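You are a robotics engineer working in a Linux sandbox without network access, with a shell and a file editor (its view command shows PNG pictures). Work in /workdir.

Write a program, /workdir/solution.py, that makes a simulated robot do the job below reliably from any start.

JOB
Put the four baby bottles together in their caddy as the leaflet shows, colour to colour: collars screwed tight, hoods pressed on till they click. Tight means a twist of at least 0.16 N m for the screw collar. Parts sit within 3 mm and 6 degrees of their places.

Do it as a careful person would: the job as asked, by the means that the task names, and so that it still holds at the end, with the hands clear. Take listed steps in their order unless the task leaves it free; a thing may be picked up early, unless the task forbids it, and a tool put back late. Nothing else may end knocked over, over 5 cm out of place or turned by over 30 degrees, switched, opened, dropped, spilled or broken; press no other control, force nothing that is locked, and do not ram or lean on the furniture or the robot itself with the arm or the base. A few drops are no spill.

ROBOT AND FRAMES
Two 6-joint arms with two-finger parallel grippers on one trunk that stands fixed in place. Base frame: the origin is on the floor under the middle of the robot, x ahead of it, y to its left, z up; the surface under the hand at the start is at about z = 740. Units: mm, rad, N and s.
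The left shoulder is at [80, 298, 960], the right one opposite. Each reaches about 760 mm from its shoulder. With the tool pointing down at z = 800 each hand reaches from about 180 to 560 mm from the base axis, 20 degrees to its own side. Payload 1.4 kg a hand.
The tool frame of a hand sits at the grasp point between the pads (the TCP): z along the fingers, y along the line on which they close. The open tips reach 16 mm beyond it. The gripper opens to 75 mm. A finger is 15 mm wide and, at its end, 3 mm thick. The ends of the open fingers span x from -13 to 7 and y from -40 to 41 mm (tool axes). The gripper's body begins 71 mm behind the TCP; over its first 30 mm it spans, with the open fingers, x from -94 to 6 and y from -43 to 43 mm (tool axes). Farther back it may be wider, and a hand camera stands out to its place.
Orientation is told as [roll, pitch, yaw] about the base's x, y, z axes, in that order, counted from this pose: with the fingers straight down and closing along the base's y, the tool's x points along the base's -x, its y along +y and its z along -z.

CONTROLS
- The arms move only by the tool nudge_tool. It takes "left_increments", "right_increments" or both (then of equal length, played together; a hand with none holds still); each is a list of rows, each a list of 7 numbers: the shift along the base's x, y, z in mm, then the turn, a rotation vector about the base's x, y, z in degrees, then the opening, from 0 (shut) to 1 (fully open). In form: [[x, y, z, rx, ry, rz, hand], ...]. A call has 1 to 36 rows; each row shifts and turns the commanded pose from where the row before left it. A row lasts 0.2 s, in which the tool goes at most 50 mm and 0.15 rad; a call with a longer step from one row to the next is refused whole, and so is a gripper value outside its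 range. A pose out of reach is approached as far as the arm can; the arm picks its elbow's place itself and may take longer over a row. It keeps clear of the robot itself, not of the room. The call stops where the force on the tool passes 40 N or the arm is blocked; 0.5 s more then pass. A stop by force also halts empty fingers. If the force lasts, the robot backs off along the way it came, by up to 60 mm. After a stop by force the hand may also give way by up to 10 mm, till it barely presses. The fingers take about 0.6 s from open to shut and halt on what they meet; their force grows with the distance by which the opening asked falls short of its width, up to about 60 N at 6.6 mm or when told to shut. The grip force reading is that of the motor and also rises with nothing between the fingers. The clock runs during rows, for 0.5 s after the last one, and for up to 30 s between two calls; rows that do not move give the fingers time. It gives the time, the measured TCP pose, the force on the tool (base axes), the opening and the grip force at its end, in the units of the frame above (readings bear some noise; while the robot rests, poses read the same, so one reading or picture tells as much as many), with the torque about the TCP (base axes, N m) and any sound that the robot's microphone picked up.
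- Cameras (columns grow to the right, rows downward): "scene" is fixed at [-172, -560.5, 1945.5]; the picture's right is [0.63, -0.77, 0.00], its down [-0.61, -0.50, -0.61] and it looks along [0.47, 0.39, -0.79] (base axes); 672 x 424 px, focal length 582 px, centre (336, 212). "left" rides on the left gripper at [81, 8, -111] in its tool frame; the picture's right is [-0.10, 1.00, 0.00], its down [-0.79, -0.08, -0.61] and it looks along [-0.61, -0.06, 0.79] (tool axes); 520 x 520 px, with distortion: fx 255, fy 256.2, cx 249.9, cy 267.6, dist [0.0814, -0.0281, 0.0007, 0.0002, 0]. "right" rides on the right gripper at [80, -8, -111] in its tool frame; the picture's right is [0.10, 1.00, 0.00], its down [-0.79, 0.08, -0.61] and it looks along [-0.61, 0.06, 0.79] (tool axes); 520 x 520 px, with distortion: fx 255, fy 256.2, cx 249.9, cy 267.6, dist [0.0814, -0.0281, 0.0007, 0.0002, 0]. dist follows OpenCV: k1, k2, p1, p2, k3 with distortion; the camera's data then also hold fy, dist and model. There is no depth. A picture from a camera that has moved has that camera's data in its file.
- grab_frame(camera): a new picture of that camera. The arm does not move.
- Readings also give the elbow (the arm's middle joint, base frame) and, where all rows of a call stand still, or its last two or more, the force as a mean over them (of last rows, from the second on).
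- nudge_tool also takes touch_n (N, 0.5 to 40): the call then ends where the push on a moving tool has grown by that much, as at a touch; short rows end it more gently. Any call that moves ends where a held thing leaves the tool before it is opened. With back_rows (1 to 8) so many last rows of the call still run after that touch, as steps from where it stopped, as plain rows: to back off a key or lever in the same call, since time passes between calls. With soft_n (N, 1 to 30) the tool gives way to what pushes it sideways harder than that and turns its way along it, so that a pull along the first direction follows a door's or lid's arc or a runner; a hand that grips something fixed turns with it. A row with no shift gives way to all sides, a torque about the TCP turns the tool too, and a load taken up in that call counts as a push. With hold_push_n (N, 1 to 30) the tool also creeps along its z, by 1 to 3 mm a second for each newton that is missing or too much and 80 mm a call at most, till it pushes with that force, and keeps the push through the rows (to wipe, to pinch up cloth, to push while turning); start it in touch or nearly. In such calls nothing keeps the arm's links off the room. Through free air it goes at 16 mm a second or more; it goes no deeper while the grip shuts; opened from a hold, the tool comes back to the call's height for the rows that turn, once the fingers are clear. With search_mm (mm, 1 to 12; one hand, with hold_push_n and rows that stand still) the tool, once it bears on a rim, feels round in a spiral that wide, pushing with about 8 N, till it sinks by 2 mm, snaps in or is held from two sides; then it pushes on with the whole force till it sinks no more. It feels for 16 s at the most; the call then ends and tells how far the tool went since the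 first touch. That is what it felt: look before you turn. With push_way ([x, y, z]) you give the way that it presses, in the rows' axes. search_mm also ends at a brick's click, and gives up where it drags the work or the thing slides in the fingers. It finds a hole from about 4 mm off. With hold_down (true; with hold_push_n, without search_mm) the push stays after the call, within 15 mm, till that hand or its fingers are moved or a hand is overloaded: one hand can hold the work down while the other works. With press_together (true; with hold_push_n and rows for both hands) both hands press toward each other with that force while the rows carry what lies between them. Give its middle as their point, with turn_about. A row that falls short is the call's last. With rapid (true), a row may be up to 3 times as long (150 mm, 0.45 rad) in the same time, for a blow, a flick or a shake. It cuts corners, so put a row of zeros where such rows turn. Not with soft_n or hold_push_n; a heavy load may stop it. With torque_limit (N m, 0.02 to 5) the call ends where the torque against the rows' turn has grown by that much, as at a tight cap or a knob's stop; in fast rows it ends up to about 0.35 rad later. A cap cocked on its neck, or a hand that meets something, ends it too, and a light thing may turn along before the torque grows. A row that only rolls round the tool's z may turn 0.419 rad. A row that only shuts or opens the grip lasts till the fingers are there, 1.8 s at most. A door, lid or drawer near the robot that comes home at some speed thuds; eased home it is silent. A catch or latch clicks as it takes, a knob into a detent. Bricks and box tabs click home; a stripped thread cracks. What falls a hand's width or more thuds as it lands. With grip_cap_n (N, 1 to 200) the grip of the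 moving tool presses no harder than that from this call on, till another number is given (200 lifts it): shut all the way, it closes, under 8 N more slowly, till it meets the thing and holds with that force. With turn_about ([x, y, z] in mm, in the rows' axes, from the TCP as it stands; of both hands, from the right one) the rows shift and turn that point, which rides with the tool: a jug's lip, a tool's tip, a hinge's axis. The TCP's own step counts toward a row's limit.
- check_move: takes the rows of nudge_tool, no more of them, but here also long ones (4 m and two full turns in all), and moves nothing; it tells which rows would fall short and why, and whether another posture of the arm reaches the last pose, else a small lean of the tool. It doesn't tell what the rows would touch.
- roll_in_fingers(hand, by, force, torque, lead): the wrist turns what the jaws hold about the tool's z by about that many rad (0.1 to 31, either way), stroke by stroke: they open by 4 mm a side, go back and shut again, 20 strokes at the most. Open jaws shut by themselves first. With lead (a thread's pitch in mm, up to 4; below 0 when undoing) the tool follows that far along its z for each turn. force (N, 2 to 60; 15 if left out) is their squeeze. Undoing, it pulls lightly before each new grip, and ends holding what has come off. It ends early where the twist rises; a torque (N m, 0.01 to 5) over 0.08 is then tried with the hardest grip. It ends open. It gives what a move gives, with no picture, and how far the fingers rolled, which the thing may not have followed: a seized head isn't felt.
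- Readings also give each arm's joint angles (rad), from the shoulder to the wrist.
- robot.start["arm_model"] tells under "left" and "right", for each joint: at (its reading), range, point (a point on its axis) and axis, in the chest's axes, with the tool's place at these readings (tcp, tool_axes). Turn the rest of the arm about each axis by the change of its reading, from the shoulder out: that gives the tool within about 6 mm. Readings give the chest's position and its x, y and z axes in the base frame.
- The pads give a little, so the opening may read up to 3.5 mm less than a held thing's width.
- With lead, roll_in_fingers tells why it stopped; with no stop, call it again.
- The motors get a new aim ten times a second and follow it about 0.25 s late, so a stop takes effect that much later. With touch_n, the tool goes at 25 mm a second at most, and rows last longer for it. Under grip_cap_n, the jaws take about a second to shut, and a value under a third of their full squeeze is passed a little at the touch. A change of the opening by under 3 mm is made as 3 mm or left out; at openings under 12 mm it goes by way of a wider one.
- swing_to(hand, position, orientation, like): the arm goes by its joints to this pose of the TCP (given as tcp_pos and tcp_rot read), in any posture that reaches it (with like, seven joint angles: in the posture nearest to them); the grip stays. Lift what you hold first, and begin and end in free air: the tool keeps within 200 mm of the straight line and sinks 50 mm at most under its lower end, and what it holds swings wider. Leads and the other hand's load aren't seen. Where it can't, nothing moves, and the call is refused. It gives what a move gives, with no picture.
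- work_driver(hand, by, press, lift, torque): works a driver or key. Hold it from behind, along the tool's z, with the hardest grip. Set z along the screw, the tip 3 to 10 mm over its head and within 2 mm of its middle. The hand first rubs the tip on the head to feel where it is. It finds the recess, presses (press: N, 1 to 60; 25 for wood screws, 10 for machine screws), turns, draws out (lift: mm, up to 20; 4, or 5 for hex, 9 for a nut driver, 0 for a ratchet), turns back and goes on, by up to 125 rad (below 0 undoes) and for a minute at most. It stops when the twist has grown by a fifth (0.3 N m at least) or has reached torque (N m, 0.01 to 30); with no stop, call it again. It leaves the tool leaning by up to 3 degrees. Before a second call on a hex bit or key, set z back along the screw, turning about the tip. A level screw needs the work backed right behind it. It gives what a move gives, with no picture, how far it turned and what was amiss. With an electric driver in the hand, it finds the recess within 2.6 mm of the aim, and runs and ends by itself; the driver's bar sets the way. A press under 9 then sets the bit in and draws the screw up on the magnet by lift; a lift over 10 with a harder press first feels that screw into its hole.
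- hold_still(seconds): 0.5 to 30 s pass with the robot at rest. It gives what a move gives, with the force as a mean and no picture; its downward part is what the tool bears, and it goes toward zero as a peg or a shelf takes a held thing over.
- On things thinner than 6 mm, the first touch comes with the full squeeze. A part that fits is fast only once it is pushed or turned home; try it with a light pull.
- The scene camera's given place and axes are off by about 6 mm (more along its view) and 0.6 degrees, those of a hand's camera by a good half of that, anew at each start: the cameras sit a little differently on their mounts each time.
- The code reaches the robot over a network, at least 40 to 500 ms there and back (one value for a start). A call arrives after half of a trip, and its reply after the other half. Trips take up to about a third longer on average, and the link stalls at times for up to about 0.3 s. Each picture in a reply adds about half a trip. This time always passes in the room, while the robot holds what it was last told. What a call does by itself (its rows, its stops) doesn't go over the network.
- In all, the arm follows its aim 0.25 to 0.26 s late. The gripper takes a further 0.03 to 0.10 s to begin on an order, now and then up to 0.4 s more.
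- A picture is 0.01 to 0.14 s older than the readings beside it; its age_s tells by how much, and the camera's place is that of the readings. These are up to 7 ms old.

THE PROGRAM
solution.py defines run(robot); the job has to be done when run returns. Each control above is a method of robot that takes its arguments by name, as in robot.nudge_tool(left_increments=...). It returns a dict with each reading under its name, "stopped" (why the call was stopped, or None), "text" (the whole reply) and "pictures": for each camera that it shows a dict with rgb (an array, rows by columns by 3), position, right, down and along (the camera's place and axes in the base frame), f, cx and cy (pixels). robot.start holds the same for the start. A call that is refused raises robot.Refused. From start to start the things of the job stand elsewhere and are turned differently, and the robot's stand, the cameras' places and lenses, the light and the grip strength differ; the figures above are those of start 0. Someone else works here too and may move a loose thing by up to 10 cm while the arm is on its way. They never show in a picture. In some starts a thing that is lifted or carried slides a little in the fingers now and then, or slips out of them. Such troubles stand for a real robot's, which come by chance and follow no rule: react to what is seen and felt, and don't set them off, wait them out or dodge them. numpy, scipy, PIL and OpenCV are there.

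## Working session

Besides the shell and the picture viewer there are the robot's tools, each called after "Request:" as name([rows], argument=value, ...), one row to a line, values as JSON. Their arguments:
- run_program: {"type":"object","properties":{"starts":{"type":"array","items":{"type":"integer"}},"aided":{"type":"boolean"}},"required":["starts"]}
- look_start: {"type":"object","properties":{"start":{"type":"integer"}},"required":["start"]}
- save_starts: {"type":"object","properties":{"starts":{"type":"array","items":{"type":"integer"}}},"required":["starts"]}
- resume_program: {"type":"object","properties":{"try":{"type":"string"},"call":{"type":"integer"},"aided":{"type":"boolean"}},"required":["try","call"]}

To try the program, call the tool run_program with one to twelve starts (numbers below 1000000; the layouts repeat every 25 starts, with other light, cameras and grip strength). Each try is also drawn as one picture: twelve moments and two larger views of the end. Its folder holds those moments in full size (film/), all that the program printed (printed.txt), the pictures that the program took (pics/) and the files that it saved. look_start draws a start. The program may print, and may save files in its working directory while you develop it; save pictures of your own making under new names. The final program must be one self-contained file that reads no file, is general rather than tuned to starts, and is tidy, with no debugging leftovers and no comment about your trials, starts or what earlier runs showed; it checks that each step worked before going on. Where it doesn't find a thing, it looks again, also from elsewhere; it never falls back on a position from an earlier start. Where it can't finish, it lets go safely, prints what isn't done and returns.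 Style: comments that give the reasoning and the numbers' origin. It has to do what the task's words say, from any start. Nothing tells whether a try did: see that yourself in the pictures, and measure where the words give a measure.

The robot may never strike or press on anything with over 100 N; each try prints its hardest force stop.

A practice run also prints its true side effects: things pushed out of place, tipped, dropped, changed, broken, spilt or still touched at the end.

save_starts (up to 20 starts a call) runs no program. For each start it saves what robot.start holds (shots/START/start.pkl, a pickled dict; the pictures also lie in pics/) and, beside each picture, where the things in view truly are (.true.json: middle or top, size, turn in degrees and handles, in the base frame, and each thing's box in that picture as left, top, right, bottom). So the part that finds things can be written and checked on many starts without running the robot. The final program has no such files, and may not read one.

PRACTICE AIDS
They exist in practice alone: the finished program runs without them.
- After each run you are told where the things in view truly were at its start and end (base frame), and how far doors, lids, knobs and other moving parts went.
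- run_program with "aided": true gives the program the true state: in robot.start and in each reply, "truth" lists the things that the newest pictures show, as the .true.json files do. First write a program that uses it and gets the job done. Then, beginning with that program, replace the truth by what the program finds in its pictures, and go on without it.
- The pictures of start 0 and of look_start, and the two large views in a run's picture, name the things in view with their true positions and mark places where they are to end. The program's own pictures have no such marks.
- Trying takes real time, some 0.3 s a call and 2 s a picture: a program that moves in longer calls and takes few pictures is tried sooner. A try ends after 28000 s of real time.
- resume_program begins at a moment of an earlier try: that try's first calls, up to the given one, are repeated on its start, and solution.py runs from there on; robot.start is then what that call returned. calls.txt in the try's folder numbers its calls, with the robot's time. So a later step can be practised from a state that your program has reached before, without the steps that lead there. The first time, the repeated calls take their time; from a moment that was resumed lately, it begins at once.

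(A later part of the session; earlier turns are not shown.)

```bash
cd /workdir; cat src/3_map.py
```

```text
# --------------------------------------------------------------------------- the map

def skew(v):
    return np.array([[0, -v[2], v[1]], [v[2], 0, -v[0]], [-v[1], v[0], 0]])


def carried(arm):
    """How a point at this arm from a body's origin moves when the body shifts and turns."""
    return np.block([[np.eye(3), -skew(arm)], [np.zeros((3, 3)), np.eye(3)]])


def both(rotation):
    return np.kron(np.eye(2), rotation)


def spread(sideways, height, tilt, yaw=None):
    return np.diag(np.square([sideways, sideways, height, tilt, tilt, tilt if yaw is None else yaw]))


class Body:
    """A loose part, a cup, or a bottle with all that has been put on it."""

    def __init__(self, kind, colour, position, axis, askew=False):
        self.kind, self.colour, self.position, self.axis = kind, colour, position, axis
        self.askew = askew                          # it lies in none of its usual ways
        self.layers = [(kind, colour, 0.0)]
        self.placed = kind == "cup"                 # a cup, or a bottle in one
        self.slot = None                            # its rows in the filter
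        self.seen = self.missed = self.last = 0
        self.turned = 0                             # degrees, of a collar on its thread

    @property
    def upright(self):
        return self.axis[2] > .9

    @property
    def tipped(self):
        """Whether it has fallen over.  A vent lies about anyway."""
        return self.kind != "vent" and self.axis[2] < .7

    @property
    def span(self):
        """An upright vent's tube is inside the rack or a bottle."""
        return (-4.0, np.inf) if self.kind == "vent" and self.upright else WHOLE

    def in_view(self, camera):
        return (self.position - camera[:3, 3]) @ camera[:3, :3], self.axis @ camera[:3, :3]

    def solids(self, camera):
        return solids_of(self.layers, *self.in_view(camera), self.span)

    def points(self, place=None):
        """Points over its surface, where it is or at another position and axis."""
        return np.vstack([rings.reshape(-1, 3) for rings in rings_of(self.layers, *place or (self.position, self.axis), 12)])

    def exposed(self, view, camera):
        """The share of the part that lies in the picture, and neither behind the fingers nor behind the rack."""
        points = self.points(self.in_view(camera))
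        return np.mean(view.shows(view.project(points)) & (points[:, 2] > 20) & ~view.behind_rack(points))

    def underside(self):
        """Points along its lowest line."""
        profile = PROFILES["clear" if self.kind == "bottle" and self.axis[2] < -.1 else self.kind]
        return self.position + profile @ np.array([unit(self.axis[2] * self.axis - UP), self.axis])

    def lowest(self):
        return self.underside()[:, 2].min() - TABLE

    def rest_spread(self, sideways):
        if self.askew:
            return spread(sideways, sideways / 3, .02 + sideways / 100)
        if self.kind == "vent":                     # it may lean on something, or hang askew
            return spread(sideways, 2, .04) if self.upright else spread(sideways, 2, .06, sideways / 40)
        return spread(sideways, .4, .004) if self.upright else spread(sideways, 1.5, .04, sideways / 40)


class Map:
    """A Kalman filter over the errors of both arms' readings and the poses of all parts."""

    # An arm's unknowns, with how large they come: joint offsets; sag of joints 2 to 5 under
    # the hand's weight; play of joints 4 to 6; scale errors; a part of each joint's error
    # that changes from posture to posture; shift and turn of the shoulder; of the tool.
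    ARM = np.array([.006, .012, .012, .04, .02, .05, .012, .012, .03, .015, .005, .005, .005] + [.008] * 6
                   + [.0015, .002, .002, .003, .003, .003] + [5, 5, 4, .012, .015, .005] + [1.5] * 3 + [.008] * 3)
    PASSING = slice(19, 25)
    ROOM = 48                                       # bodies; the job has 24
    GATE = 30.0                                     # chi-square of 5 unknowns; passed once in 60000

    def __init__(self, mounts):
        self.mounts, self.looks = mounts, 0
        self.cups = {}                              # by colour, once the caddy is found
        self.table = np.zeros(CELLS, bool)          # where the table is sure to be
        self.caddy_missed = 0                       # pictures in a row that should have shown a cup and did not
        size = len(self.ARM)
        self.slots = {side: slice(i * size, (i + 1) * size) for i, side in enumerate(SIDE)}
        self.errors = {side: np.zeros(size) for side in SIDE}
        self.restart()

    def restart(self):
        """Forget the parts, and keep the arms' errors as a first guess only."""
        self.bodies, self.posture = [], {}
        self.covariance = np.diag(np.r_[self.ARM, self.ARM, np.zeros(6 * self.ROOM)] ** 2)

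    # ---- the arms

    @staticmethod
    def joint_terms(side, q):
        tool, axes, points = chain(side, q)
        lever = (axes * cross(UP, apply(tool, np.array([[-44.0, 0, -110]])) - points)).sum(1)  # the hand's weight
        return np.hstack([np.eye(6), np.diag(lever / 300)[:, 1:5], np.diag(np.tanh(lever / 15))[:, 3:],
                          np.diag(q - (0, .5, 1.5, 1, 1.57, 0)), np.eye(6)])

    @staticmethod
    def ends(side, x):
        stand = turn(x[28:31])
        return pose(stand, SHOULDER[side] + x[25:28] - stand @ SHOULDER[side]), pose(turn(x[34:37]), x[31:34])

    def tool(self, side, q, x=None):
        """Where the tool truly is when the joints read q; only roughly for many postures at once."""
        x = self.errors[side] if x is None else x
        stand, tip = self.ends(side, x)
        error = self.joint_terms(side, q) @ x[:25] if q.ndim == 1 else self.rough_error(x)
        return stand @ chain(side, q + error)[0] @ tip

    @staticmethod
    def rough_error(x):
        return x[:6] + np.r_[0, x[6:8], 0, 0, 0]

    def joints(self, side, poses):
        """The readings at which the tool truly has this pose; only roughly for many poses at once."""
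        x = self.errors[side]
        stand, tip = self.ends(side, x)
        true = solve_chain(side, inverse(stand) @ poses @ inverse(tip))
        if true.ndim > 1 or np.isnan(true).any():
            return true - self.rough_error(x)
        q = true
        for _ in range(3):
            q = true - self.joint_terms(side, q) @ x[:25]
        return q

    def camera(self, side, q, x=None):
        """The camera's pose, and how it moves with the arm's unknowns."""
        tool = self.tool(side, q, x)
        camera = tool @ self.mounts[side]
        eye = camera[:3, 3]
        return camera, np.hstack([levers(side, q, eye) @ self.joint_terms(side, q), carried(eye - SHOULDER[side]),
                                  carried(eye - tool[:3, 3]) @ both(tool[:3, :3])])

    # ---- the parts

    def add(self, body, covariance):
        used = [b.slot.start for b in self.bodies]
        free = [i for i in range(2 * len(self.ARM), len(self.covariance), 6) if i not in used]
        if not free:
            self.remove(min((b for b in self.bodies if not b.placed), key=lambda b: b.seen))
            return self.add(body, covariance)
        body.slot = slice(free[0], free[0] + 6)
        self.covariance[body.slot] = self.covariance[:, body.slot] = 0
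        self.covariance[body.slot, body.slot] = covariance
        self.bodies.append(body)
        return body

    def remove(self, body):
        if body in self.bodies:
            self.bodies.remove(body)

    def loosen(self, body, covariance):
        self.covariance[body.slot, body.slot] += covariance

    def attach(self, body, base, height, covariance):
        """Put a part so high on another's axis: what is learnt of the one then tells of the other."""
        body.position, body.axis, link = base.position + height * base.axis, base.axis, carried(height * base.axis)
        self.covariance[body.slot] = link @ self.covariance[base.slot]
        self.covariance[:, body.slot] = self.covariance[:, base.slot] @ link.T
        self.loosen(body, covariance)

    def move(self, bodies, motion, covariance):
        """Move parts over the table as one, with this doubt about the move of their middle."""
        rows, middle = np.zeros((len(self.covariance), 6)), np.mean([body.position for body in bodies], 0)
        for body in bodies:
            rows[body.slot] = carried(motion[:3, :3] @ (body.position - middle))
            body.position = apply(motion, body.position[None])[0]
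            self.loosen(body, spread(1.5, 0, 0))    # a bottle's play in its cup
        self.covariance += rows @ covariance @ rows.T

    def relative(self, side, camera, motion, body, position):
        """How the body's pose in the camera's axes depends on all unknowns."""
        rows = np.zeros((6, len(self.covariance)))
        rows[:, body.slot] = np.eye(6)
        rows[:, self.slots[side]] = -carried(position - camera[:3, 3]) @ motion
        return both(camera[:3, :3].T) @ rows

    def update(self, change, learnt):
        self.covariance -= learnt
        self.covariance = (self.covariance + self.covariance.T) / 2
        for side, slot in self.slots.items():
            self.errors[side] = self.errors[side] + change[slot]
        for body in self.bodies:
            body.position, body.axis = body.position + change[body.slot][:3], turn(change[body.slot][3:]) @ body.axis

    def lay(self, body):
        """A lying part touches the table (to 0.5 mm), unless it is 3.5 mm up on something or sticks out over the edge."""
        for _ in range(0 if body.upright else 2):
            points, row = body.underside(), np.zeros(len(self.covariance))
            over = self.table[cells_of(points)]
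            point = points[np.where(over, points[:, 2], np.inf).argmin()]
            if over.any() and abs(point[2] - TABLE) > .5 and point[2] < TABLE + 3.5 * over.all():
                row[body.slot] = carried(point - body.position)[2]
                shared = self.covariance @ row
                gain = shared / (row @ shared + .25)
                self.update(gain * (TABLE - point[2]), np.outer(gain, shared))

    def correct(self, side, q, sightings):
        """Fold in sightings (body: Sighting), and return those that disagree with the rest."""
        sightings, rejected = dict(sightings), {}
        change, rounds = np.zeros(len(self.covariance)), 0
        while sightings:
            camera, motion = self.camera(side, q, self.errors[side] + change[self.slots[side]])
            rows, values = [], []
            for body, sighting in sightings.items():
                position, axis = body.position + change[body.slot][:3], turn(change[body.slot][3:]) @ body.axis
                rows.append(sighting.rows @ self.relative(side, camera, motion, body, position))
                values.append(sighting.misfit((position - camera[:3, 3]) @ camera[:3, :3], axis @ camera[:3, :3]))
            rows = np.vstack(rows)
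            shared = self.covariance @ rows.T
            weight = inverse(rows @ shared + np.eye(len(rows)))
            pull = weight @ (np.concatenate(values) + rows @ change)
            change, rounds = shared @ pull, rounds + 1
            if rounds < 2:
                continue
            # Each sighting's chi-square against what all the others say.
            misfit = [pull[i:i + 5] @ np.linalg.solve(weight[i:i + 5, i:i + 5], pull[i:i + 5]) for i in range(0, len(rows), 5)]
            if max(misfit) < self.GATE:
                self.update(change, shared @ weight @ shared.T)
                for body in sightings:
                    body.seen, body.missed, body.last = body.seen + 1, 0, self.looks
                    self.lay(body)
                break
            worst = list(sightings)[int(np.argmax(misfit))]
            rejected[worst], rounds = sightings.pop(worst), 0
        return rejected

    def absorb(self, side, q, sightings):
        """Fold in sightings; a clear one that disagrees means that the part was moved."""
        moved = {body: s for body, s in self.correct(side, q, sightings).items() if s.support > .75 and s.count > 30}
        for body in moved:
            self.loosen(body, spread(4, 0, 0) if body.placed else body.rest_spread(25))
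        self.correct(side, q, moved)

    def observe(self, side, q, view, in_hand=(), astray=None):
        """Learn from one picture.  `in_hand` are the solids in the hand; parts of the kind `astray` may lie anyhow."""
        self.looks += 1
        # The passing part of the joints' errors is new after some 0.4 rad of travel.
        passing = np.arange(len(self.covariance))[self.slots[side]][self.PASSING]
        kept = np.exp(-norm(q - self.posture.get(side, q + 9)) / .4 - .03)
        self.covariance[passing] *= kept
        self.covariance[:, passing] *= kept
        self.covariance[passing, passing] += (1 - kept ** 2) * self.ARM[self.PASSING] ** 2
        self.errors[side][self.PASSING] *= kept
        self.posture[side] = q

        self.track(side, q, view, list(in_hand), astray)
        if self.discover(side, q, view, list(in_hand), astray) or astray:
            self.track(side, q, view, list(in_hand))
        self.tell_apart(side, q, view)
        self.forget(side, q, view, list(in_hand))

    def ahead(self, view, camera):
        """The bodies that may show in the picture, with their solids."""
        found = {}
        for body in self.bodies:
            solids = body.solids(camera)
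            pixels = view.project(np.array([s.middle for s in solids]))
            if min(s.middle[2] for s in solids) > 30 and ((pixels > -50) & (pixels < (570, ROWS + 30))).all(1).any():
                found[body] = solids
        return found

    def track(self, side, q, view, in_hand, astray=None):
        camera, motion = self.camera(side, q)
        ahead, sightings = self.ahead(view, camera), {}
        for body in ahead:
            position, axis = body.in_view(camera)
            if body.last == self.looks or norm(position) > 620:
                continue
            rows = self.relative(side, camera, motion, body, body.position)
            covariance = 4 * rows @ self.covariance @ rows.T + spread(2, 2, .02)
            reach = 3 + 1.5 * np.sqrt(covariance[0, 0] + covariance[1, 1]) * view.focal[0] / norm(position)
            others = in_hand + [s for other, solids in ahead.items() if other is not body for s in solids]
            sighting = sight(view, body.layers, position, axis, others, covariance, reach, body.span)
            if sighting and (body.placed or body.kind != astray or body.seen > 4 or sighting.support > .8):
                if len(body.layers) > 2:            # the parts of a stack have a millimetre of play
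                    sighting.blur(.4, .012)
                sightings[body] = sighting
        self.absorb(side, q, sightings)

    def discover(self, side, q, view, in_hand, astray):
        """Look for parts in the colours that the known parts do not account for."""
        camera, motion = self.camera(side, q)
        known = in_hand + [s for body, solids in self.ahead(view, camera).items()
                           if body.last == self.looks or body.placed and (self.cups or body.seen > 3) for s in solids]
        taken = view.blank()
        for solid in known:
            solid.paint(view, taken)
        taken = grow(taken, 2) | view.on_rack()
        own = self.slots[side]
        doubt = np.sqrt(np.diag(motion @ self.covariance[own, own] @ motion.T)[3:5].max())
        sightings = {}
        for colour in KINDS:
            count, labels, stats, _ = cv2.connectedComponentsWithStats(view.masks[colour] & (1 - (taken | view.hidden)))
            for label in np.flatnonzero(stats[1:, cv2.CC_STAT_AREA] >= 90) + 1:
                blob = Blob(view, camera, colour, (labels == label).astype(np.uint8), 1 - taken)
                body, sighting = blob.recognise(known, doubt, astray, self.expected(astray, colour))
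                if not body or body.kind == "cup" and self.cups:
                    continue
                near = [b for b in self.bodies if (b.kind, b.colour) == (body.kind, colour) and b.last < self.looks
                        and b not in sightings and norm(b.position - body.position) < 30 + 800 * doubt]
                same = [b for b in near if b is body or b.axis @ body.axis > .8 and not (b.askew or body.askew)]
                if same:
                    body = min(same, key=lambda b: norm(b.position - body.position))
                else:
                    for other in near if body.kind == astray else ():
                        if not other.placed:
                            self.remove(other)
                    self.add(body, body.rest_spread(40) + spread(0, 2, .02) * (body.lowest() > 20))
                sightings[body] = sighting
        self.absorb(side, q, sightings)
        for body in sightings:
            if body.last < self.looks and body.seen < 2 and not (body.placed and body.seen):
                self.remove(body)                   # what the map guessed of it does not hold
        return any(body.last == self.looks for body in sightings)

    def expected(self, kind, colour):
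        """Where a part of this kind is likeliest: where it was last known, or on a seat, level or cocked."""
        if kind not in KINDS[colour]:
            return []
        bases = [b for b in self.bodies if b.placed and (b.kind == "cup") == (kind == "bottle")
                 and all(layer[0] != kind for layer in b.layers)]
        return ([b for b in self.bodies if (b.kind, b.colour) == (kind, colour) and not b.placed and b.last < self.looks]
                + [Body(kind, colour, base.position + SEATS[kind].height * UP, axis, axis is not UP)
                   for base in bases for axis in AXES[:8]])

    def tell_apart(self, side, q, view):
        """Where one thing was taken for two parts, keep the one that covers more of its colour and less wood."""
        camera, _ = self.camera(side, q)
        for a, b in combinations([body for body in self.bodies if body.upright and not body.placed], 2):
            if a.colour != b.colour or norm(a.position - b.position) > 30:
                continue
            if a.kind == b.kind:
                self.remove(min(a, b, key=lambda body: (body.last, body.seen)))
            elif min(a.exposed(view, camera), b.exposed(view, camera)) > .8:
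                shapes = np.array([body.solids(camera)[0].template(view) for body in (a, b)], int)
                fits = (shapes * (view.masks[a.colour].astype(int) - view.wood)).sum((1, 2))
                if np.ptp(fits) > max(100, .15 * fits.max()):
                    self.remove((a, b)[fits.argmin()])

    def forget(self, side, q, view, in_hand):
        """Drop parts whose place is in plain sight and empty, or taken by a like part."""
        camera, _ = self.camera(side, q)
        ahead, cups_missed = self.ahead(view, camera), 0
        for body, solids in ahead.items():
            if body.last == self.looks or body.turned or norm(solids[0].middle) > 520:
                continue
            if not body.placed and any(b.last == self.looks and b.colour == body.colour and not b.placed
                                       and norm(more[0].middle - solids[0].middle) < 1.5 * RADIUS[body.kind]
                                       and (body.askew or b.askew) for b, more in ahead.items()):
                self.remove(body)
                continue
            shape = solids[0].template(view)
            for other in in_hand + [s for b, more in ahead.items() if b is not body for s in more]:
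                if norm(other.middle) < norm(solids[0].middle) + 15 and norm(other.middle - solids[0].middle) > 20:
                    other.paint(view, shape, 0)
            area = int(shape.sum())
            if area < 120 or body.exposed(view, camera) < .7:
                continue
            coloured = (shape & view.masks[body.colour]).sum() / area
            if body in self.cups.values():
                cups_missed += coloured < .8
            elif coloured < .25:                    # bare wood in its place counts double
                body.missed += 1 + ((shape & view.wood & (1 - view.masks["tan"])).sum() > .6 * area)
                if body.missed > min(body.seen, 3):
                    self.remove(body)
        if any(cup.last == self.looks for cup in self.cups.values()):
            self.caddy_missed = 0
        else:
            self.caddy_missed += cups_missed > 0


# 90 directions, some 21 degrees apart, and the upright.
AXES = [UP] + [np.array([np.sqrt(1 - z * z) * np.cos(2.4 * i), np.sqrt(1 - z * z) * np.sin(2.4 * i), z])
               for i, z in enumerate(np.linspace(.975, -1, 90))]


def middle_of(mask):
    moments = cv2.moments(mask, True)
    return np.array([moments["m10"], moments["m01"]]) / max(moments["m00"], 1), moments["m00"]


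class Blob:
    """A patch of colour that no known part accounts for.  `free` are the pixels that nothing known covers."""

    def __init__(self, view, camera, colour, mask, free):
        self.view, self.camera, self.colour, self.mask, self.free = view, camera, colour, mask, free
        self.eye = camera[:3, 3]
        self.centre, self.area = middle_of(mask)

    def ray(self, pixels):
        return unit(self.view.rays(pixels)) @ self.camera[:3, :3].T

    def on_level(self, pixels, height):
        rays = self.ray(pixels)
        return self.eye + rays * ((height - self.eye[2]) / np.minimum(rays[..., 2:], -.05))

    def shape(self, body):
        return body.solids(self.camera)[0].template(self.view) & self.free

    def overlap(self, shape):
        return cv2.countNonZero(shape & self.mask) / cv2.countNonZero(shape | self.mask)

    def resting(self, kind):
        """Guesses, as (overlap, body), of a part that lies on the table in one of its usual ways."""
        for tilt, height in RESTS[kind]:
            offset = (-15 if tilt else 4) if kind == "vent" else PROFILES[kind][1:-1, 1].mean()
            level = TABLE + height + offset * np.cos(np.radians(tilt))
            spot = self.on_level(self.centre, level)
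            if (spot[:2] < WORK_AREA[0]).any() or (spot[:2] > WORK_AREA[1]).any() or norm(spot - self.eye) > 600:
                continue
            axes = [UP]
            if tilt:                                # along the blob, or any way round if the tube is hidden
                flat = self.on_level(np.argwhere(self.mask)[::3, ::-1], level)[:, :2]
                way = np.r_[np.linalg.eigh(np.cov(flat.T))[1][:, 1], 0]
                whole = cv2.countNonZero(grow(self.mask, 4) & (1 - self.free)) == 0
                axes = about(2, np.arange(0, 16, 8 if whole else 1) * np.pi / 8) @ (
                    np.cos(np.radians(tilt)) * UP + np.sin(np.radians(tilt)) * way)
            for axis in axes:
                body = Body(kind, self.colour, spot - offset * axis, axis)
                for _ in range(3):                  # slide it till its pixels' middle is the blob's
                    shape = self.shape(body)
                    centre, area = middle_of(shape)
                    if not .4 < area / self.area < 2.5:
                        break
                    body.position = body.position + spot - self.on_level(centre, level)
                else:
                    yield self.overlap(shape), body

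    def tumbled(self, kind):
        """Guesses of a part that lies in any way, as far off as the blob's size says."""
        offset, ray = 0 if kind == "vent" else PROFILES[kind][1:-1, 1].mean(), self.ray(self.centre)
        start = 1.4 * RADIUS[kind] * self.view.focal[0] / np.sqrt(self.area)
        if self.area < 300 or self.eye[2] + start * ray[2] < TABLE - 120:      # too small, or a drawing
            return
        for axis in AXES:
            middle, body = self.eye + start * ray, Body(kind, self.colour, None, axis, True)
            for _ in range(4):
                body.position = middle - offset * axis
                shape = self.shape(body)
                centre, area = middle_of(shape)
                if area < .1 * self.area:
                    break
                own = self.ray(centre)
                middle = self.eye + (unit(middle - self.eye) + ray - own) * norm(middle - self.eye) * np.sqrt(area / self.area)
            else:
                highest = 125 if kind == "vent" or axis[2] > .5 else 20     # the rest do not stay up there tipped over
                if -12 < body.lowest() < highest and body.position[0] > WORK_AREA[0, 0] - 40:
                    yield self.overlap(shape), body

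    def recognise(self, others, doubt, astray, expected):
        """The part that best explains the blob, and its sighting.  `doubt` (rad) is that of the camera's tilt."""
        def likeliest(guesses, count):
            return [body for overlap, body in sorted(guesses, key=lambda guess: -guess[0])[:count] if overlap > .45]

        def score(body):
            covariance = body.rest_spread(20 if body.askew else 8) + spread(0, 1.5 + 300 * doubt, .02 + doubt)
            into = both(self.camera[:3, :3].T)
            sighting = sight(self.view, body.layers, *body.in_view(self.camera), others, into @ covariance @ into.T, 6, body.span)
            if not sighting or sighting.support < .65 or sighting.count < 22:
                return 0, None, None
            shape = solids_of(body.layers, sighting.position, sighting.axis, body.span)[0].template(self.view)
            fit = sighting.support * self.overlap(shape & self.free)
            if body.askew and not body.slot:        # a free pose fits many things, so it has to fit better, and whole
                body.position, body.axis = apply(self.camera, sighting.position[None])[0], self.camera[:3, :3] @ sighting.axis
                fit = (fit - .12) * (sighting.count > 35 and not (shape[[0, -1]].any() or shape[:, [0, -1]].any()))
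            return fit, body, sighting

        guesses = [guess for kind in KINDS[self.colour] for guess in self.resting(kind)]
        offers = [(.5, None, None), *map(score, likeliest(guesses, 2))]
        offers += map(score, likeliest([(self.overlap(self.shape(body)), body) for body in expected], 2))
        if astray in KINDS[self.colour] and max(offer[0] for offer in offers) < .8:
            offers += map(score, likeliest(self.tumbled(astray), 5))
        return max(offers, key=lambda offer: offer[0])[1:]
```

View /workdir/tmp/a.png

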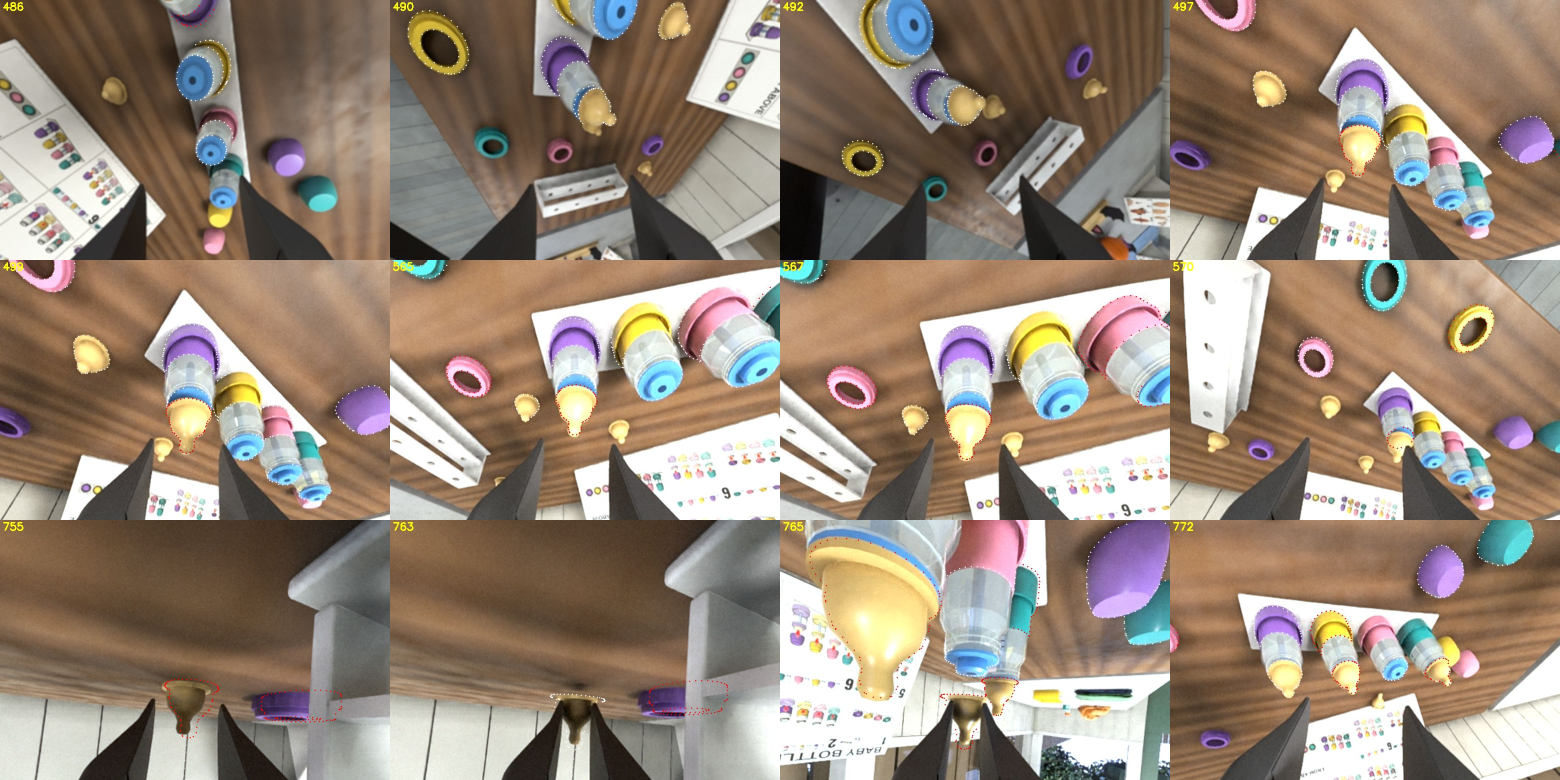

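```bash
cd /workdir; cat src/6_plan.py; cat lg; cat wrap.py | head -150
```

```text
# --------------------------------------------------------------------------- grips and plans

class Grip:
    """A way to take a part: the fingers close square to its axis, and may lean and spin about it.

    `height` is where the pads' lowest corner comes on the part.  `leans` (degrees) is the range of
    the angle between the fingers and the axis; above 0 the camera's side goes down.  Under -48 the
    finger's wide back would come lower than its tip.  `width` is the opening that the grip reads, give
    or take `slack`, and `soft` the width at rest of a part that gives in it.  Outside `span` the held
    part lies in the hand's shadow or mirrors the room.
    """

    def __init__(self, height, leans, opening, width, force, depth=8.0, fits=True, soft=None, span=WHOLE, slack=4.5, top=np.inf):
        self.height, self.opening, self.width, self.force = height, opening, width, force
        self.fits, self.soft, self.span, self.slack = fits, soft, span, slack
        self.depth = depth                          # the axis crosses the pads so far past the TCP
        self.top = top                              # coming from the part's foot, the pads go no higher than this
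        self.leans = np.radians(np.concatenate([np.arange(a, b + 1, 6) for a, b in zip(leans[::2], leans[1::2])]))

    def tools(self, position, axis, spins, skew=0.0):
        """The tool's poses for all leans (rows) and spins (columns), turned by `skew` about the vertical."""
        rotation = about(1, -self.leans) @ DOWN
        corner = (16 - self.depth) * abs(np.cos(self.leans)) + 7.5 * abs(np.sin(self.leans))
        level = np.minimum(self.height + corner, np.where(abs(self.leans) > 1.2, self.top - corner, np.inf))
        own = pose(rotation, level[:, None] * UP - self.depth * rotation[..., 2])
        tools = along(position, axis) @ pose(about(2, spins), np.zeros(3)) @ own[:, None]
        return pose(about(2, skew) @ tools[..., :3, :3],
                    tools[..., :3, 3] + self.depth * tools[..., :3, 2] @ (np.eye(3) - about(2, skew).T))


# The further grips (the bottle's neck, the vent's tube, the teat's nipple, the hood higher up) serve only to fetch.
GRIPS = {"bottle": [Grip(55, (-48, 78), 75, 52.8, 25), Grip(87, (66, 84), 64, 42, 25, 10, fits=False)],
         "vent": [Grip(2.7, (-48, 84), 36, 23.4, 15), Grip(-28, (-132, -78), 21, 8.5, 15, 11, fits=False),
                  Grip(-46, (-126, -36, 84, 126), 22, 8.5, 15, 11, fits=False)],
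         "teat": [Grip(4.5, (-48, 66), 52, 28, 7, soft=33.8, span=(-1, 16), slack=7),
                  Grip(26, (30, 72), 34, 9, 8, 10, fits=False, soft=12.0)],
         "collar": [Grip(3, (-48, 60), 72, 52.5, 25)],
         "hood": [Grip(5, (-48, 66), 72, 50.5, 15, soft=54.7, span=(-1, 36)),
                  Grip(24, (42, 66), 70, 48, 15, fits=False, soft=52.0, span=(-1, 36))]}
# A part that has tipped over is taken round its middle, from any side.
RIGHTING = {"bottle": [Grip(38, (-174, 180), 75, 52.8, 25, fits=False)],
            "teat": [Grip(2, (-174, 180), 60, 30, 7, fits=False, soft=38.0, slack=10)],
            "collar": [Grip(2.5, (-174, 180), 72, 52.5, 25, fits=False, top=14)],
            "hood": [Grip(8, (-174, 180), 72, 50, 15, fits=False, soft=54.0, slack=6)]}
# Where no hand gets square to a lying vent, its tube is taken askew: the fingers swing it round as they shut.
SKEWS = np.radians([-10, 10, -20, 20, -30, 30, -42, 42])
SPINS = np.radians(np.arange(0, 360, 7.5))
STANDOFF = 60.0                                     # from here the fingers are clear of any part that they will take
RELAY = 3.0                                         # what it costs to set a part down on the way


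def grips_for(body):
    return (RIGHTING if body.tipped else GRIPS)[body.kind]


class Choices:
    """All ways for one arm to take one grip at one place, with what each costs (inf: impossible).

    `shifts` are further places, relative to this one, that the hand has to get to with the part.
    """

    def __init__(self, world, room, side, grip, position, axis, shifts=(), spins=SPINS, skew=0.0):
        self.side, self.grip = side, grip
        self.opening = grip.opening + 20 * abs(skew)    # a pad is up to 20 mm wide
        self.tools = grip.tools(position, axis, spins, skew)
        self.q = world.joints(side, self.tools)
        self.cost = np.full(self.tools.shape[:2], np.inf)
        self.back = np.zeros(self.tools.shape[:2] + (3,))
        index = np.nonzero((margins(self.q) > 0).all(-1))
        if not len(index[0]) or skew and grip.fits:
            return
        tools = self.tools[index]

        # What is already in the hand may lie a little off the plan, and there is no other grip to choose.
        least_elbow, least_rest, least_clear = (.17, .03, 1) if isinstance(grip, Load) else (.2, .05, 3)

        def strain(tools):
            """Near a joint's end the arm cannot correct its aim, and near things it must not err."""
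            postures = world.joints(side, tools)
            left = margins(postures)
            elbow, rest = left[:, 2], np.delete(left, 2, 1).min(1)
            clear = room.clearance(side, np.nan_to_num(postures), self.opening)
            cost = (np.maximum(.6 - elbow, 0) / .3) ** 2 + (np.maximum(.35 - elbow, 0) / .06) ** 2
            cost += (np.maximum(.2 - rest, 0) / .15) ** 2 + (np.maximum(12 - clear, 0) / 5) ** 2
            return np.where((elbow > least_elbow) & (rest > least_rest) & (clear >= least_clear), cost, np.inf)

        cost = np.max([strain(shifted(tools, shift)) for shift in [np.zeros(3), *shifts]], 0)
        keep = np.isfinite(cost)
        index, tools, cost = tuple(i[keep] for i in index), tools[keep], cost[keep]
        # The hand comes and goes along its fingers, where the camera keeps the part in view, or else upright.
        backs = np.array([unit(UP / 2 - tools[:, :3, 2]), UP + 0 * tools[:, :3, 2]]) * STANDOFF
        extra = np.array([np.maximum(strain(shifted(tools, back / 2)), strain(shifted(tools, back))) for back in backs])
        extra[1] += .8
        self.back[index] = backs[extra.argmin(0), np.arange(len(tools))]
        eyes = apply(shifted(tools, self.back[index] / 2), MOUNT[side][None, :3, 3])
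        view = room.distance(eyes + np.linspace(.15, .75, 7)[:, None] * (position + 10 * UP - eyes)).min(1)
        self.cost[index] = (np.maximum(cost, extra.min(0)) + 1.2 * (view < 4) + .08 * self.q[index][:, 5] ** 2
                            + .5 * np.arccos(-tools[:, 2, 2].clip(-1, 1)) ** 2
                            + grip.fits * .4 * (grip.leans[index[0]] - .25) ** 2 + 3 * abs(skew))
        for tool in room.shunned:
            distance, angle = gap(tools, tool)
            self.cost[index] += 4 * (distance < 30) * np.maximum(1 - angle / .8, 0)

    def best(self, lean):
        """For a lean: the least cost, the tool's pose, and the shift that takes it clear of the part."""
        spin = self.cost[lean].argmin()
        return self.cost[lean, spin], self.tools[lean, spin], self.back[lean, spin]


class Station:
    """A place where a part is, or could be put, with the cheapest way there for each arm, grip and lean."""

    def __init__(self, world, room, grips, position, axis, shifts, base=None, skew=0.0):
        self.world, self.room, self.grips = world, room, grips
        self.position, self.axis, self.shifts, self.skew = position, axis, shifts, skew
        self.base = base                            # the cup or bottle, if this is a seat

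    def choices(self, side, grip):
        choices = Choices(self.world, self.room, side, grip, self.position, self.axis, self.shifts, skew=self.skew)
        if self.base:                               # leaning by more than 66 degrees, the camera is too low to see a seat
            choices.cost[(grip.leans > 1.2 + .1 * isinstance(grip, Load)) | (not grip.fits)] = np.inf
        return choices

    @cached_property
    def options(self):
        ways = [self.choices(side, grip) for side in SIDE for grip in self.grips]
        return [(choices, lean) for choices in ways for lean in range(len(choices.cost))]

    @cached_property
    def cost(self):
        return np.array([choices.cost[lean].min() for choices, lean in self.options])

    def way(self, arm):
        """The best way here for the part in this arm's hand, as it lies there now."""
        return self.choices(arm.side, arm.load).best(0)


def cheapest(source, targets, stops):
    """The cost of the best way to one of the targets with up to two stops, and the station that it goes to first."""
    ends = np.array([target.cost for target in targets])
    totals = (source.cost + ends).min(1)
    if stops:
        costs = np.array([stop.cost for stop in stops])
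        onward = (costs + ends.min(0)).min(1) + RELAY
        onward = np.minimum(onward, ((costs[:, None] + costs).min(2) + onward).min(1) + RELAY)
        totals = np.r_[totals, (costs + source.cost).min(1) + onward]
    return totals.min(), (targets + stops)[totals.argmin()]


def aimed(tool, inside, position, axis):
    """The pose nearest to `tool` in which a part, lying in the hand as `inside`, is at this place."""
    rotation = turn(swing(tool[:3, :3] @ inside[1], axis)) @ tool[:3, :3]
    return pose(rotation, position - rotation @ inside[0])


# How far a part may have pivoted between the pads, and slid along them, and still be held.
PIVOTS = np.radians(np.arange(-63, 64, 7))
SLIDES = np.array([(x, 0, z) for x in range(-20, 21, 2) for z in range(-20, 21, 2)], float)


class Load:
    """A part in the hand, and how it lies there (tool axes).  To the planner it is a grip with a single lean."""

    def __init__(self, body, grip, tool):
        self.body, self.grip, self.opening, self.fits = body, grip, grip.opening, grip.fits
        self.pads = np.array([0, 0, grip.depth])
        position, axis = body.in_view(tool)
        square = turn(swing(axis, unit(axis * (1, 0, 1))))      # the fingers centre it and turn it square
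        self.inside = self.anchor = (self.pads + square @ (position - self.pads)) * (1, 0, 1), square @ axis

    @property
    def leans(self):
        return np.arctan2(self.inside[1][:1], -self.inside[1][2:])

    def tools(self, position, axis, spins, skew):
        return (along(position, axis) @ pose(about(2, spins), np.zeros(3)) @ inverse(along(*self.inside)))[None]

    def in_view(self, mount, inside=None):
        position, axis = inside or self.inside
        return (position - mount[:3, 3]) @ mount[:3, :3], axis @ mount[:3, :3]

    def fitted(self, view, mount, others, start, looseness):
        """The sighting and the pose that it gives, if the part may have slid along the pads and pivoted between them."""
        (position, axis), into = start, both(mount[:3, :3].T)
        lever = carried(position - self.pads)
        covariance = lever @ np.diag(np.square([looseness, .4, looseness, .015, .035 * looseness, .015])) @ lever.T
        guess = self.in_view(mount, start)
        sighting = sight(view, self.body.layers, *guess, others, into @ covariance @ into.T, 6, self.grip.span)
        if not sighting:
            return None, None
        sighting.blur(.2, .01)
        rows = sighting.rows @ into
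        change = covariance @ rows.T @ np.linalg.solve(rows @ covariance @ rows.T + np.eye(5), sighting.misfit(*guess))
        return sighting, (position + change[:3], turn(change[3:]) @ axis)

    def guesses(self, view, mount, up):
        """Up to three poses whose outline parts the colour from the rest much better than the known one's does.

        A part slides down by its weight, or up when it meets something, but hardly sideways.
        """
        (position, axis), insides, contrasts = self.anchor, [], []
        for pivot in about(1, PIVOTS):
            insides.append((self.pads + pivot @ (position - self.pads), pivot @ axis))
            points, normals = solids_of(self.body.layers, *self.in_view(mount, insides[-1]), self.grip.span)[0].outline(3)
            points = points + (SLIDES @ mount[:3, :3])[:, None]
            inner, outer = (view.coloured(self.body.colour, view.project(points + way * normals), np.nan) for way in (-1.5, 1.5))
            contrasts.append([np.nansum(inner - outer, 1), np.isfinite(inner - outer).sum(1) + 8])
        # Eight points more count for the known pose and against any other: a short outline proves nothing.
        sums, counts = np.swapaxes(contrasts, 0, 1)
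        known = ((sums + 8) / counts)[len(PIVOTS) // 2, norm(SLIDES) < 2.5].max()
        fits = sums / counts - norm(SLIDES) / 300 - norm(cross(SLIDES, up)) / 40 - abs(PIVOTS[:, None]) / 10
        return [(insides[i][0] + SLIDES[fits[i].argmax()], insides[i][1])
                for i in np.argsort(-fits.max(1))[:3] if fits[i].max() > known]

    def check(self, view, mount, width, up, others):
        """Measure how the part lies in the hand (`up` is in tool axes).  False if it is not seen there."""
        plain = view.without([other for other in others if other.colour == self.body.colour])
        if self.grip.soft:                          # the pads give about 1.3 mm
            view, plain = (each.squeezed(mount, min(1, (width + 1.3) / self.grip.soft)) for each in (view, plain))
        still, here = self.fitted(view, mount, others, self.anchor, 1)
        slides = [self.fitted(view, mount, others, start, 1.5) for start in self.guesses(plain, mount, up)]
        slides = [(slid.support * slid.count, there) for slid, there in slides
                  if slid and slid.count > 30 and slid.support > max(.7, still.support if still else 0)]
        if slides:
            self.inside = self.anchor = max(slides, key=lambda slide: slide[0])[1]
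        elif still:
            self.inside = here
        return bool(slides or still)
#!/bin/bash
# lg RUN [from] [to] [pattern]
awk -v a=${2:-0} -v b=${3:-99999} '($1+0>=a && $1+0<=b) || $1!~/^[0-9]+$/' /workdir/runs/$1/log.txt | grep -E "${4:-.}" | sed -E 's/ +/ /g; s/\[ /[/g; s/ \]/]/g; s/true-est/T/g' | cut -c1-${W:-230}


# =========================================================================== development only
import pickle, time, functools, os, sys, traceback
np.set_printoptions(precision=1, suppress=True, linewidth=200)
cv2.setNumThreads(1)
NM = {'baby bottle': 'bottle', 'vent tube': 'vent', 'teat': 'teat', 'screw collar': 'collar', 'bottle hood': 'hood'}
class Proxy:
    def __init__(s, robot, n=0):
        s.robot, s.n, s.start, s.Refused, s.clock, s.truth, s.wait = robot, n, robot.start, robot.Refused, robot.start['clock'], None, 0
        s.log = open('log.txt', 'w', buffering=1)
    def __getattr__(s, name):
        def call(**k):
            t = time.time()
            r = getattr(s.robot, name)(**k)
            s.wait += time.time() - t
            s.n += 1
            s.clock = r.get('clock', s.clock)
            if 'truth' in r and name == 'grab_frame': s.truth = r['truth']
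            if name != 'grab_frame': s.last = r
            extra = [l for l in r['text'].split('\n') if 'heard' in l or 'reach' in l]
            if r.get('stopped') or extra: L('  !!', r.get('stopped'), extra)
            return r
        return call
def L(*a):
    print(f'{P.n:4d} {P.clock:6.0f}', *a, file=P.log)
def truths(tr):
    out = []
    for t in tr or []:
        c = np.array(t['centre'], float); y = np.radians(t['yaw'])
        if 'caddy' in t['name']: out += [('cup', np.r_[c[:2] + (k - 1.5) * 82 * np.array([np.cos(y), np.sin(y)]), 740], 0) for k in range(4)]
        elif t['name'] in NM:
            k = NM[t['name']]; a = np.radians(t['tilt']); a = np.array([np.sin(a) * np.sin(y), -np.sin(a) * np.cos(y), np.cos(a)])
            out.append((k, c + a * {'vent': 32.3, 'bottle': -50, 'teat': -20, 'collar': -9, 'hood': -24}[k], t['tilt']))
    return out
def tr(kind, pos):
    c = [t for t in truths(P.truth) if t[0] == kind]
    if not c: return ''
    t = min(c, key=lambda t: norm(t[1] - pos))
    return f'true-est {t[1] - pos} tilt {t[2]}' if norm(t[1] - pos) < 120 else ''
def B(b): return f'{b.colour} {b.kind} {b.position} t{np.degrees(np.arccos(b.axis[2].clip(-1, 1))):.0f} s{b.seen}{"a" * int(b.askew)}'
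def hook(cls, name, before=None, after=None):
    f = getattr(cls, name)
    @functools.wraps(f)
    def g(s, *a, **k):
        if before: before(s, *a, **k)
        r = f(s, *a, **k)
        if after: after(s, r, *a, **k)
        return r
    setattr(cls, name, g)
FOCUS = []
def after_look(s, view, arm, astray=None):
    w = s.world; n = sum(b.last == w.looks for b in w.bodies); t = f'  look {arm.side[0]} n{n}'
    if arm.load:
        l = arm.load; l.position, l.axis = l.inside; p = apply(arm.tool, l.position[None])[0]
        for b in FOCUS:
            if b in w.bodies:
                cam, mo = w.camera(arm.side, arm.q); R_ = w.relative(arm.side, cam, mo, b, p)[:3]; R_ = cam[:3, :3] @ R_; t += f' sig {np.sqrt(np.diag(R_ @ w.covariance @ R_.T))}'
        t += f' load {"ok" if l.ok else "UNSEEN"} in {l.position} a{np.degrees(np.arctan2(l.axis[0], -l.axis[2])):.1f} w{arm.width} at {p} {tr(l.body.kind, p)} {" ".join(DBG[-2:])}'
    for b in FOCUS:
        t += f' | {"+" if s.sees(b) else "-" if b in w.bodies else "X"}{B(b)} {tr(b.kind, b.position)}'
    L(t)
    f = 1.5; im = cv2.resize(np.clip(view.image * 1.2, 0, 255).astype(np.uint8)[:, :, ::-1], None, fx=f, fy=f, interpolation=cv2.INTER_CUBIC)
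    cam = w.camera(arm.side, arm.q)[0]; A = {b: S for b, S in w.ahead(view, cam).items()}
    if arm.load: A[arm.load] = solids_of(arm.load.body.layers, *arm.load.in_view(w.mounts[arm.side]))
    al = [x for S in A.values() for x in S]
    for b, S in A.items():
        for x in S:
            if x.colour and x.middle[2] < 330:
                for p in view.project(open_outline(view, x, al)[0])[::2]:
                    cv2.circle(im, tuple(((p + .5) * f).astype(int)), 1, (255, 255, 255) if (b.ok if b is arm.load else b.last == w.looks) else (0, 0, 255), -1)
    cv2.putText(im, str(P.n), (5, 20), 0, .7, (0, 255, 255), 2)
    cv2.imwrite(f'v{P.n:04d}.jpg', im, [cv2.IMWRITE_JPEG_QUALITY, 80])
    QLOG.write(repr((P.n, arm.side, arm.q.tolist(), arm.width)) + '\n')
def focus(*b): FOCUS[:] = [x for x in b if x]
def save(s, name):
    rob = s.robot; s.robot = None
    for a in s.arms.values(): a.robot = None
    lenses = s.lenses; s.lenses = {}
    import copy, gzip
    for k, v in lenses.items():
        v = s.lenses[k] = copy.copy(v); v.masks = v.soft = v.pale = v.wood = None; v.image = np.zeros(v.image.shape[:2] + (0,))
    pts = s.ground.points; s.ground.points = None
    class Pk(pickle.Pickler):
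        def persistent_id(_, o):
            if isinstance(o, type) and globals().get(o.__name__) is o and o.__name__ != 'Rotation': return o.__name__
            if isinstance(o, Grip):
                for k, v in GRIPS.items():
                    if o in v: return (k, v.index(o))
                for k, v in RIGHTING.items():
                    if o in v: return (k, -1)
    try:
        with gzip.open(name, 'wb', 1) as f: Pk(f).dump(plain(s))
    except Exception as e: L('save failed', e)
    s.robot, s.lenses, s.ground.points = rob, lenses, pts
    for a in s.arms.values(): a.robot = rob
def plain(s):
    # objects -> nested dicts, so that no class has to be importable
    memo = {}
    def go(o):
        if isinstance(o, (Job, Map, Ground, Arm, Body, View, Load)):
            if id(o) not in memo:
                memo[id(o)] = d = {'__c': type(o).__name__}; d.update({k: go(v) for k, v in vars(o).items()})
            return memo[id(o)]
        if isinstance(o, dict): return {k: go(v) for k, v in o.items()}
        if isinstance(o, list): return [go(v) for v in o]
        return o
    return go(s)
def restore(name, robot=None):
    import gzip
    class Up(pickle.Unpickler):
        def persistent_load(_, k): return GRIPS[k[0]][k[1]] if k[1] >= 0 else RIGHTING[k[0]][0]
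    memo = {}
    def go(o):
        if isinstance(o, dict) and '__c' in o:
            if id(o) not in memo:
                c = globals()[o['__c']]; memo[id(o)] = x = c.__new__(c)
                if c is Body: x.__init__(o['kind'], o['colour'], o['position'], o['axis'])
                if c is Job and robot: x.__init__(robot)
                vars(x).update({k: go(v) for k, v in o.items() if k != '__c'})
            return memo[id(o)]
        if isinstance(o, dict): return {k: go(v) for k, v in o.items()}
        if isinstance(o, list): return [go(v) for v in o]
        return o
    s = go(Up(gzip.open(name)).load()); s.robot = robot; s.ground.points = Ground().points
    for a in s.arms.values(): a.robot = robot; a.snapped = vars(s).setdefault("snapped", set()); vars(a).setdefault("handled", None)
    vars(s.ground).setdefault('rack', np.eye(4))
    if 'board' not in vars(s.ground): s.ground.outline_things(); s.rack_home = s.ground.rack; s.rack_lost = False
    vars(s.ground).setdefault("rack", np.eye(4)); vars(s.world).setdefault("table", widened(s.ground.table, -20))
    s.world.cups = s.cups; vars(s).setdefault('nearer', 0); vars(s).setdefault('slides', 1); vars(s.world).setdefault('caddy_missed', 0); vars(s).setdefault('caddy_ready', False)
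    for c, b in vars(s).pop('stacks', {}).items(): s.world.remove(s.cups[c]); s.cups[c] = b; b.layers.append(('cup', c, -8.0))
    return s
def ck(s, *a):
    save(s, f'ck{P.n:04d}.pk'); L('==', *a, f'real {time.time() - T0:.0f} wait {P.wait:.0f}')
DBG = []
def install():
    hook(Load, 'fitted', after=lambda s, r, *a: DBG.append(f'{r[0].support:.2f}/{r[0].count}' if r[0] else '-'))
    hook(Load, 'check', after=lambda s, r, *a: setattr(s, 'ok', r))
    hook(Bench, 'look', after=after_look)
    hook(Bench, 'approach', lambda s, arm, body, tool, back: (focus(body), L(' approach', arm.side, B(body), 'q', (100 * s.world.joints(arm.side, tool)).round())))
    hook(Bench, 'carry', lambda s, b, so, ta: setattr(P, 'target', ta))
    hook(Bench, 'take', lambda s, b, so, o: L(' take grip', so.options[o][0].grip.height, 'lean', np.degrees(so.options[o][0].grip.leans[so.options[o][1]]).round(), 'open', round(so.options[o][0].opening), 'cost', so.cost[o].round(1), P.target.cost[o].round(1), 'seat' if P.target.base else 'RELAY', P.target.position, P.target.axis), lambda s, r, *a: focus())
    hook(Bench, 'lower', lambda s, arm, st, tool: (focus(st.base), L(' put q', (100 * s.world.joints(arm.side, tool)).round(), st.position, st.axis)), lambda s, r, *a: r or L(' SLID'))
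    hook(Bench, 'stand_up', lambda s, b: L(' STAND_UP', B(b)))
    hook(Map, 'add', after=lambda s, r, b, c: b.seen and FOCUS.append(b))
    hook(Arm, 'shut', after=lambda s, r, f: L('  shut', s.width, P.last[s.side + '_gripper_force']))
    hook(Arm, 'settle', lambda s, *a, **k: setattr(P, 'n0', P.n), lambda s, r, goal, *a, **k: P.n > P.n0 + 2 and L('  settle', P.n - P.n0, 'off', s.tool[:3, 3] - goal[:3, 3]))
    hook(Arm, 'line', after=lambda s, r, *a, **k: s.load and FOCUS and L('  line', apply(s.tool, s.load.inside[0][None])[0] - (FOCUS[0].position + SEATS[s.load.body.kind][0] * UP), 'w', s.width))
    hook(Job, 'twist', after=lambda s, r, arm, collar, st, **k: L('  twist', r, k, B(collar), tr('collar', collar.position)))
    hook(Arm, 'follow', after=lambda s, r, path, press=0, **k: np.any(press) and L('  press', np.max(press), len(path), 'F', P.last[s.side + '_force'], 'M', P.last[s.side + '_moment'], 'tcp', s.tool[:3, 3], 'w', s.width))
```

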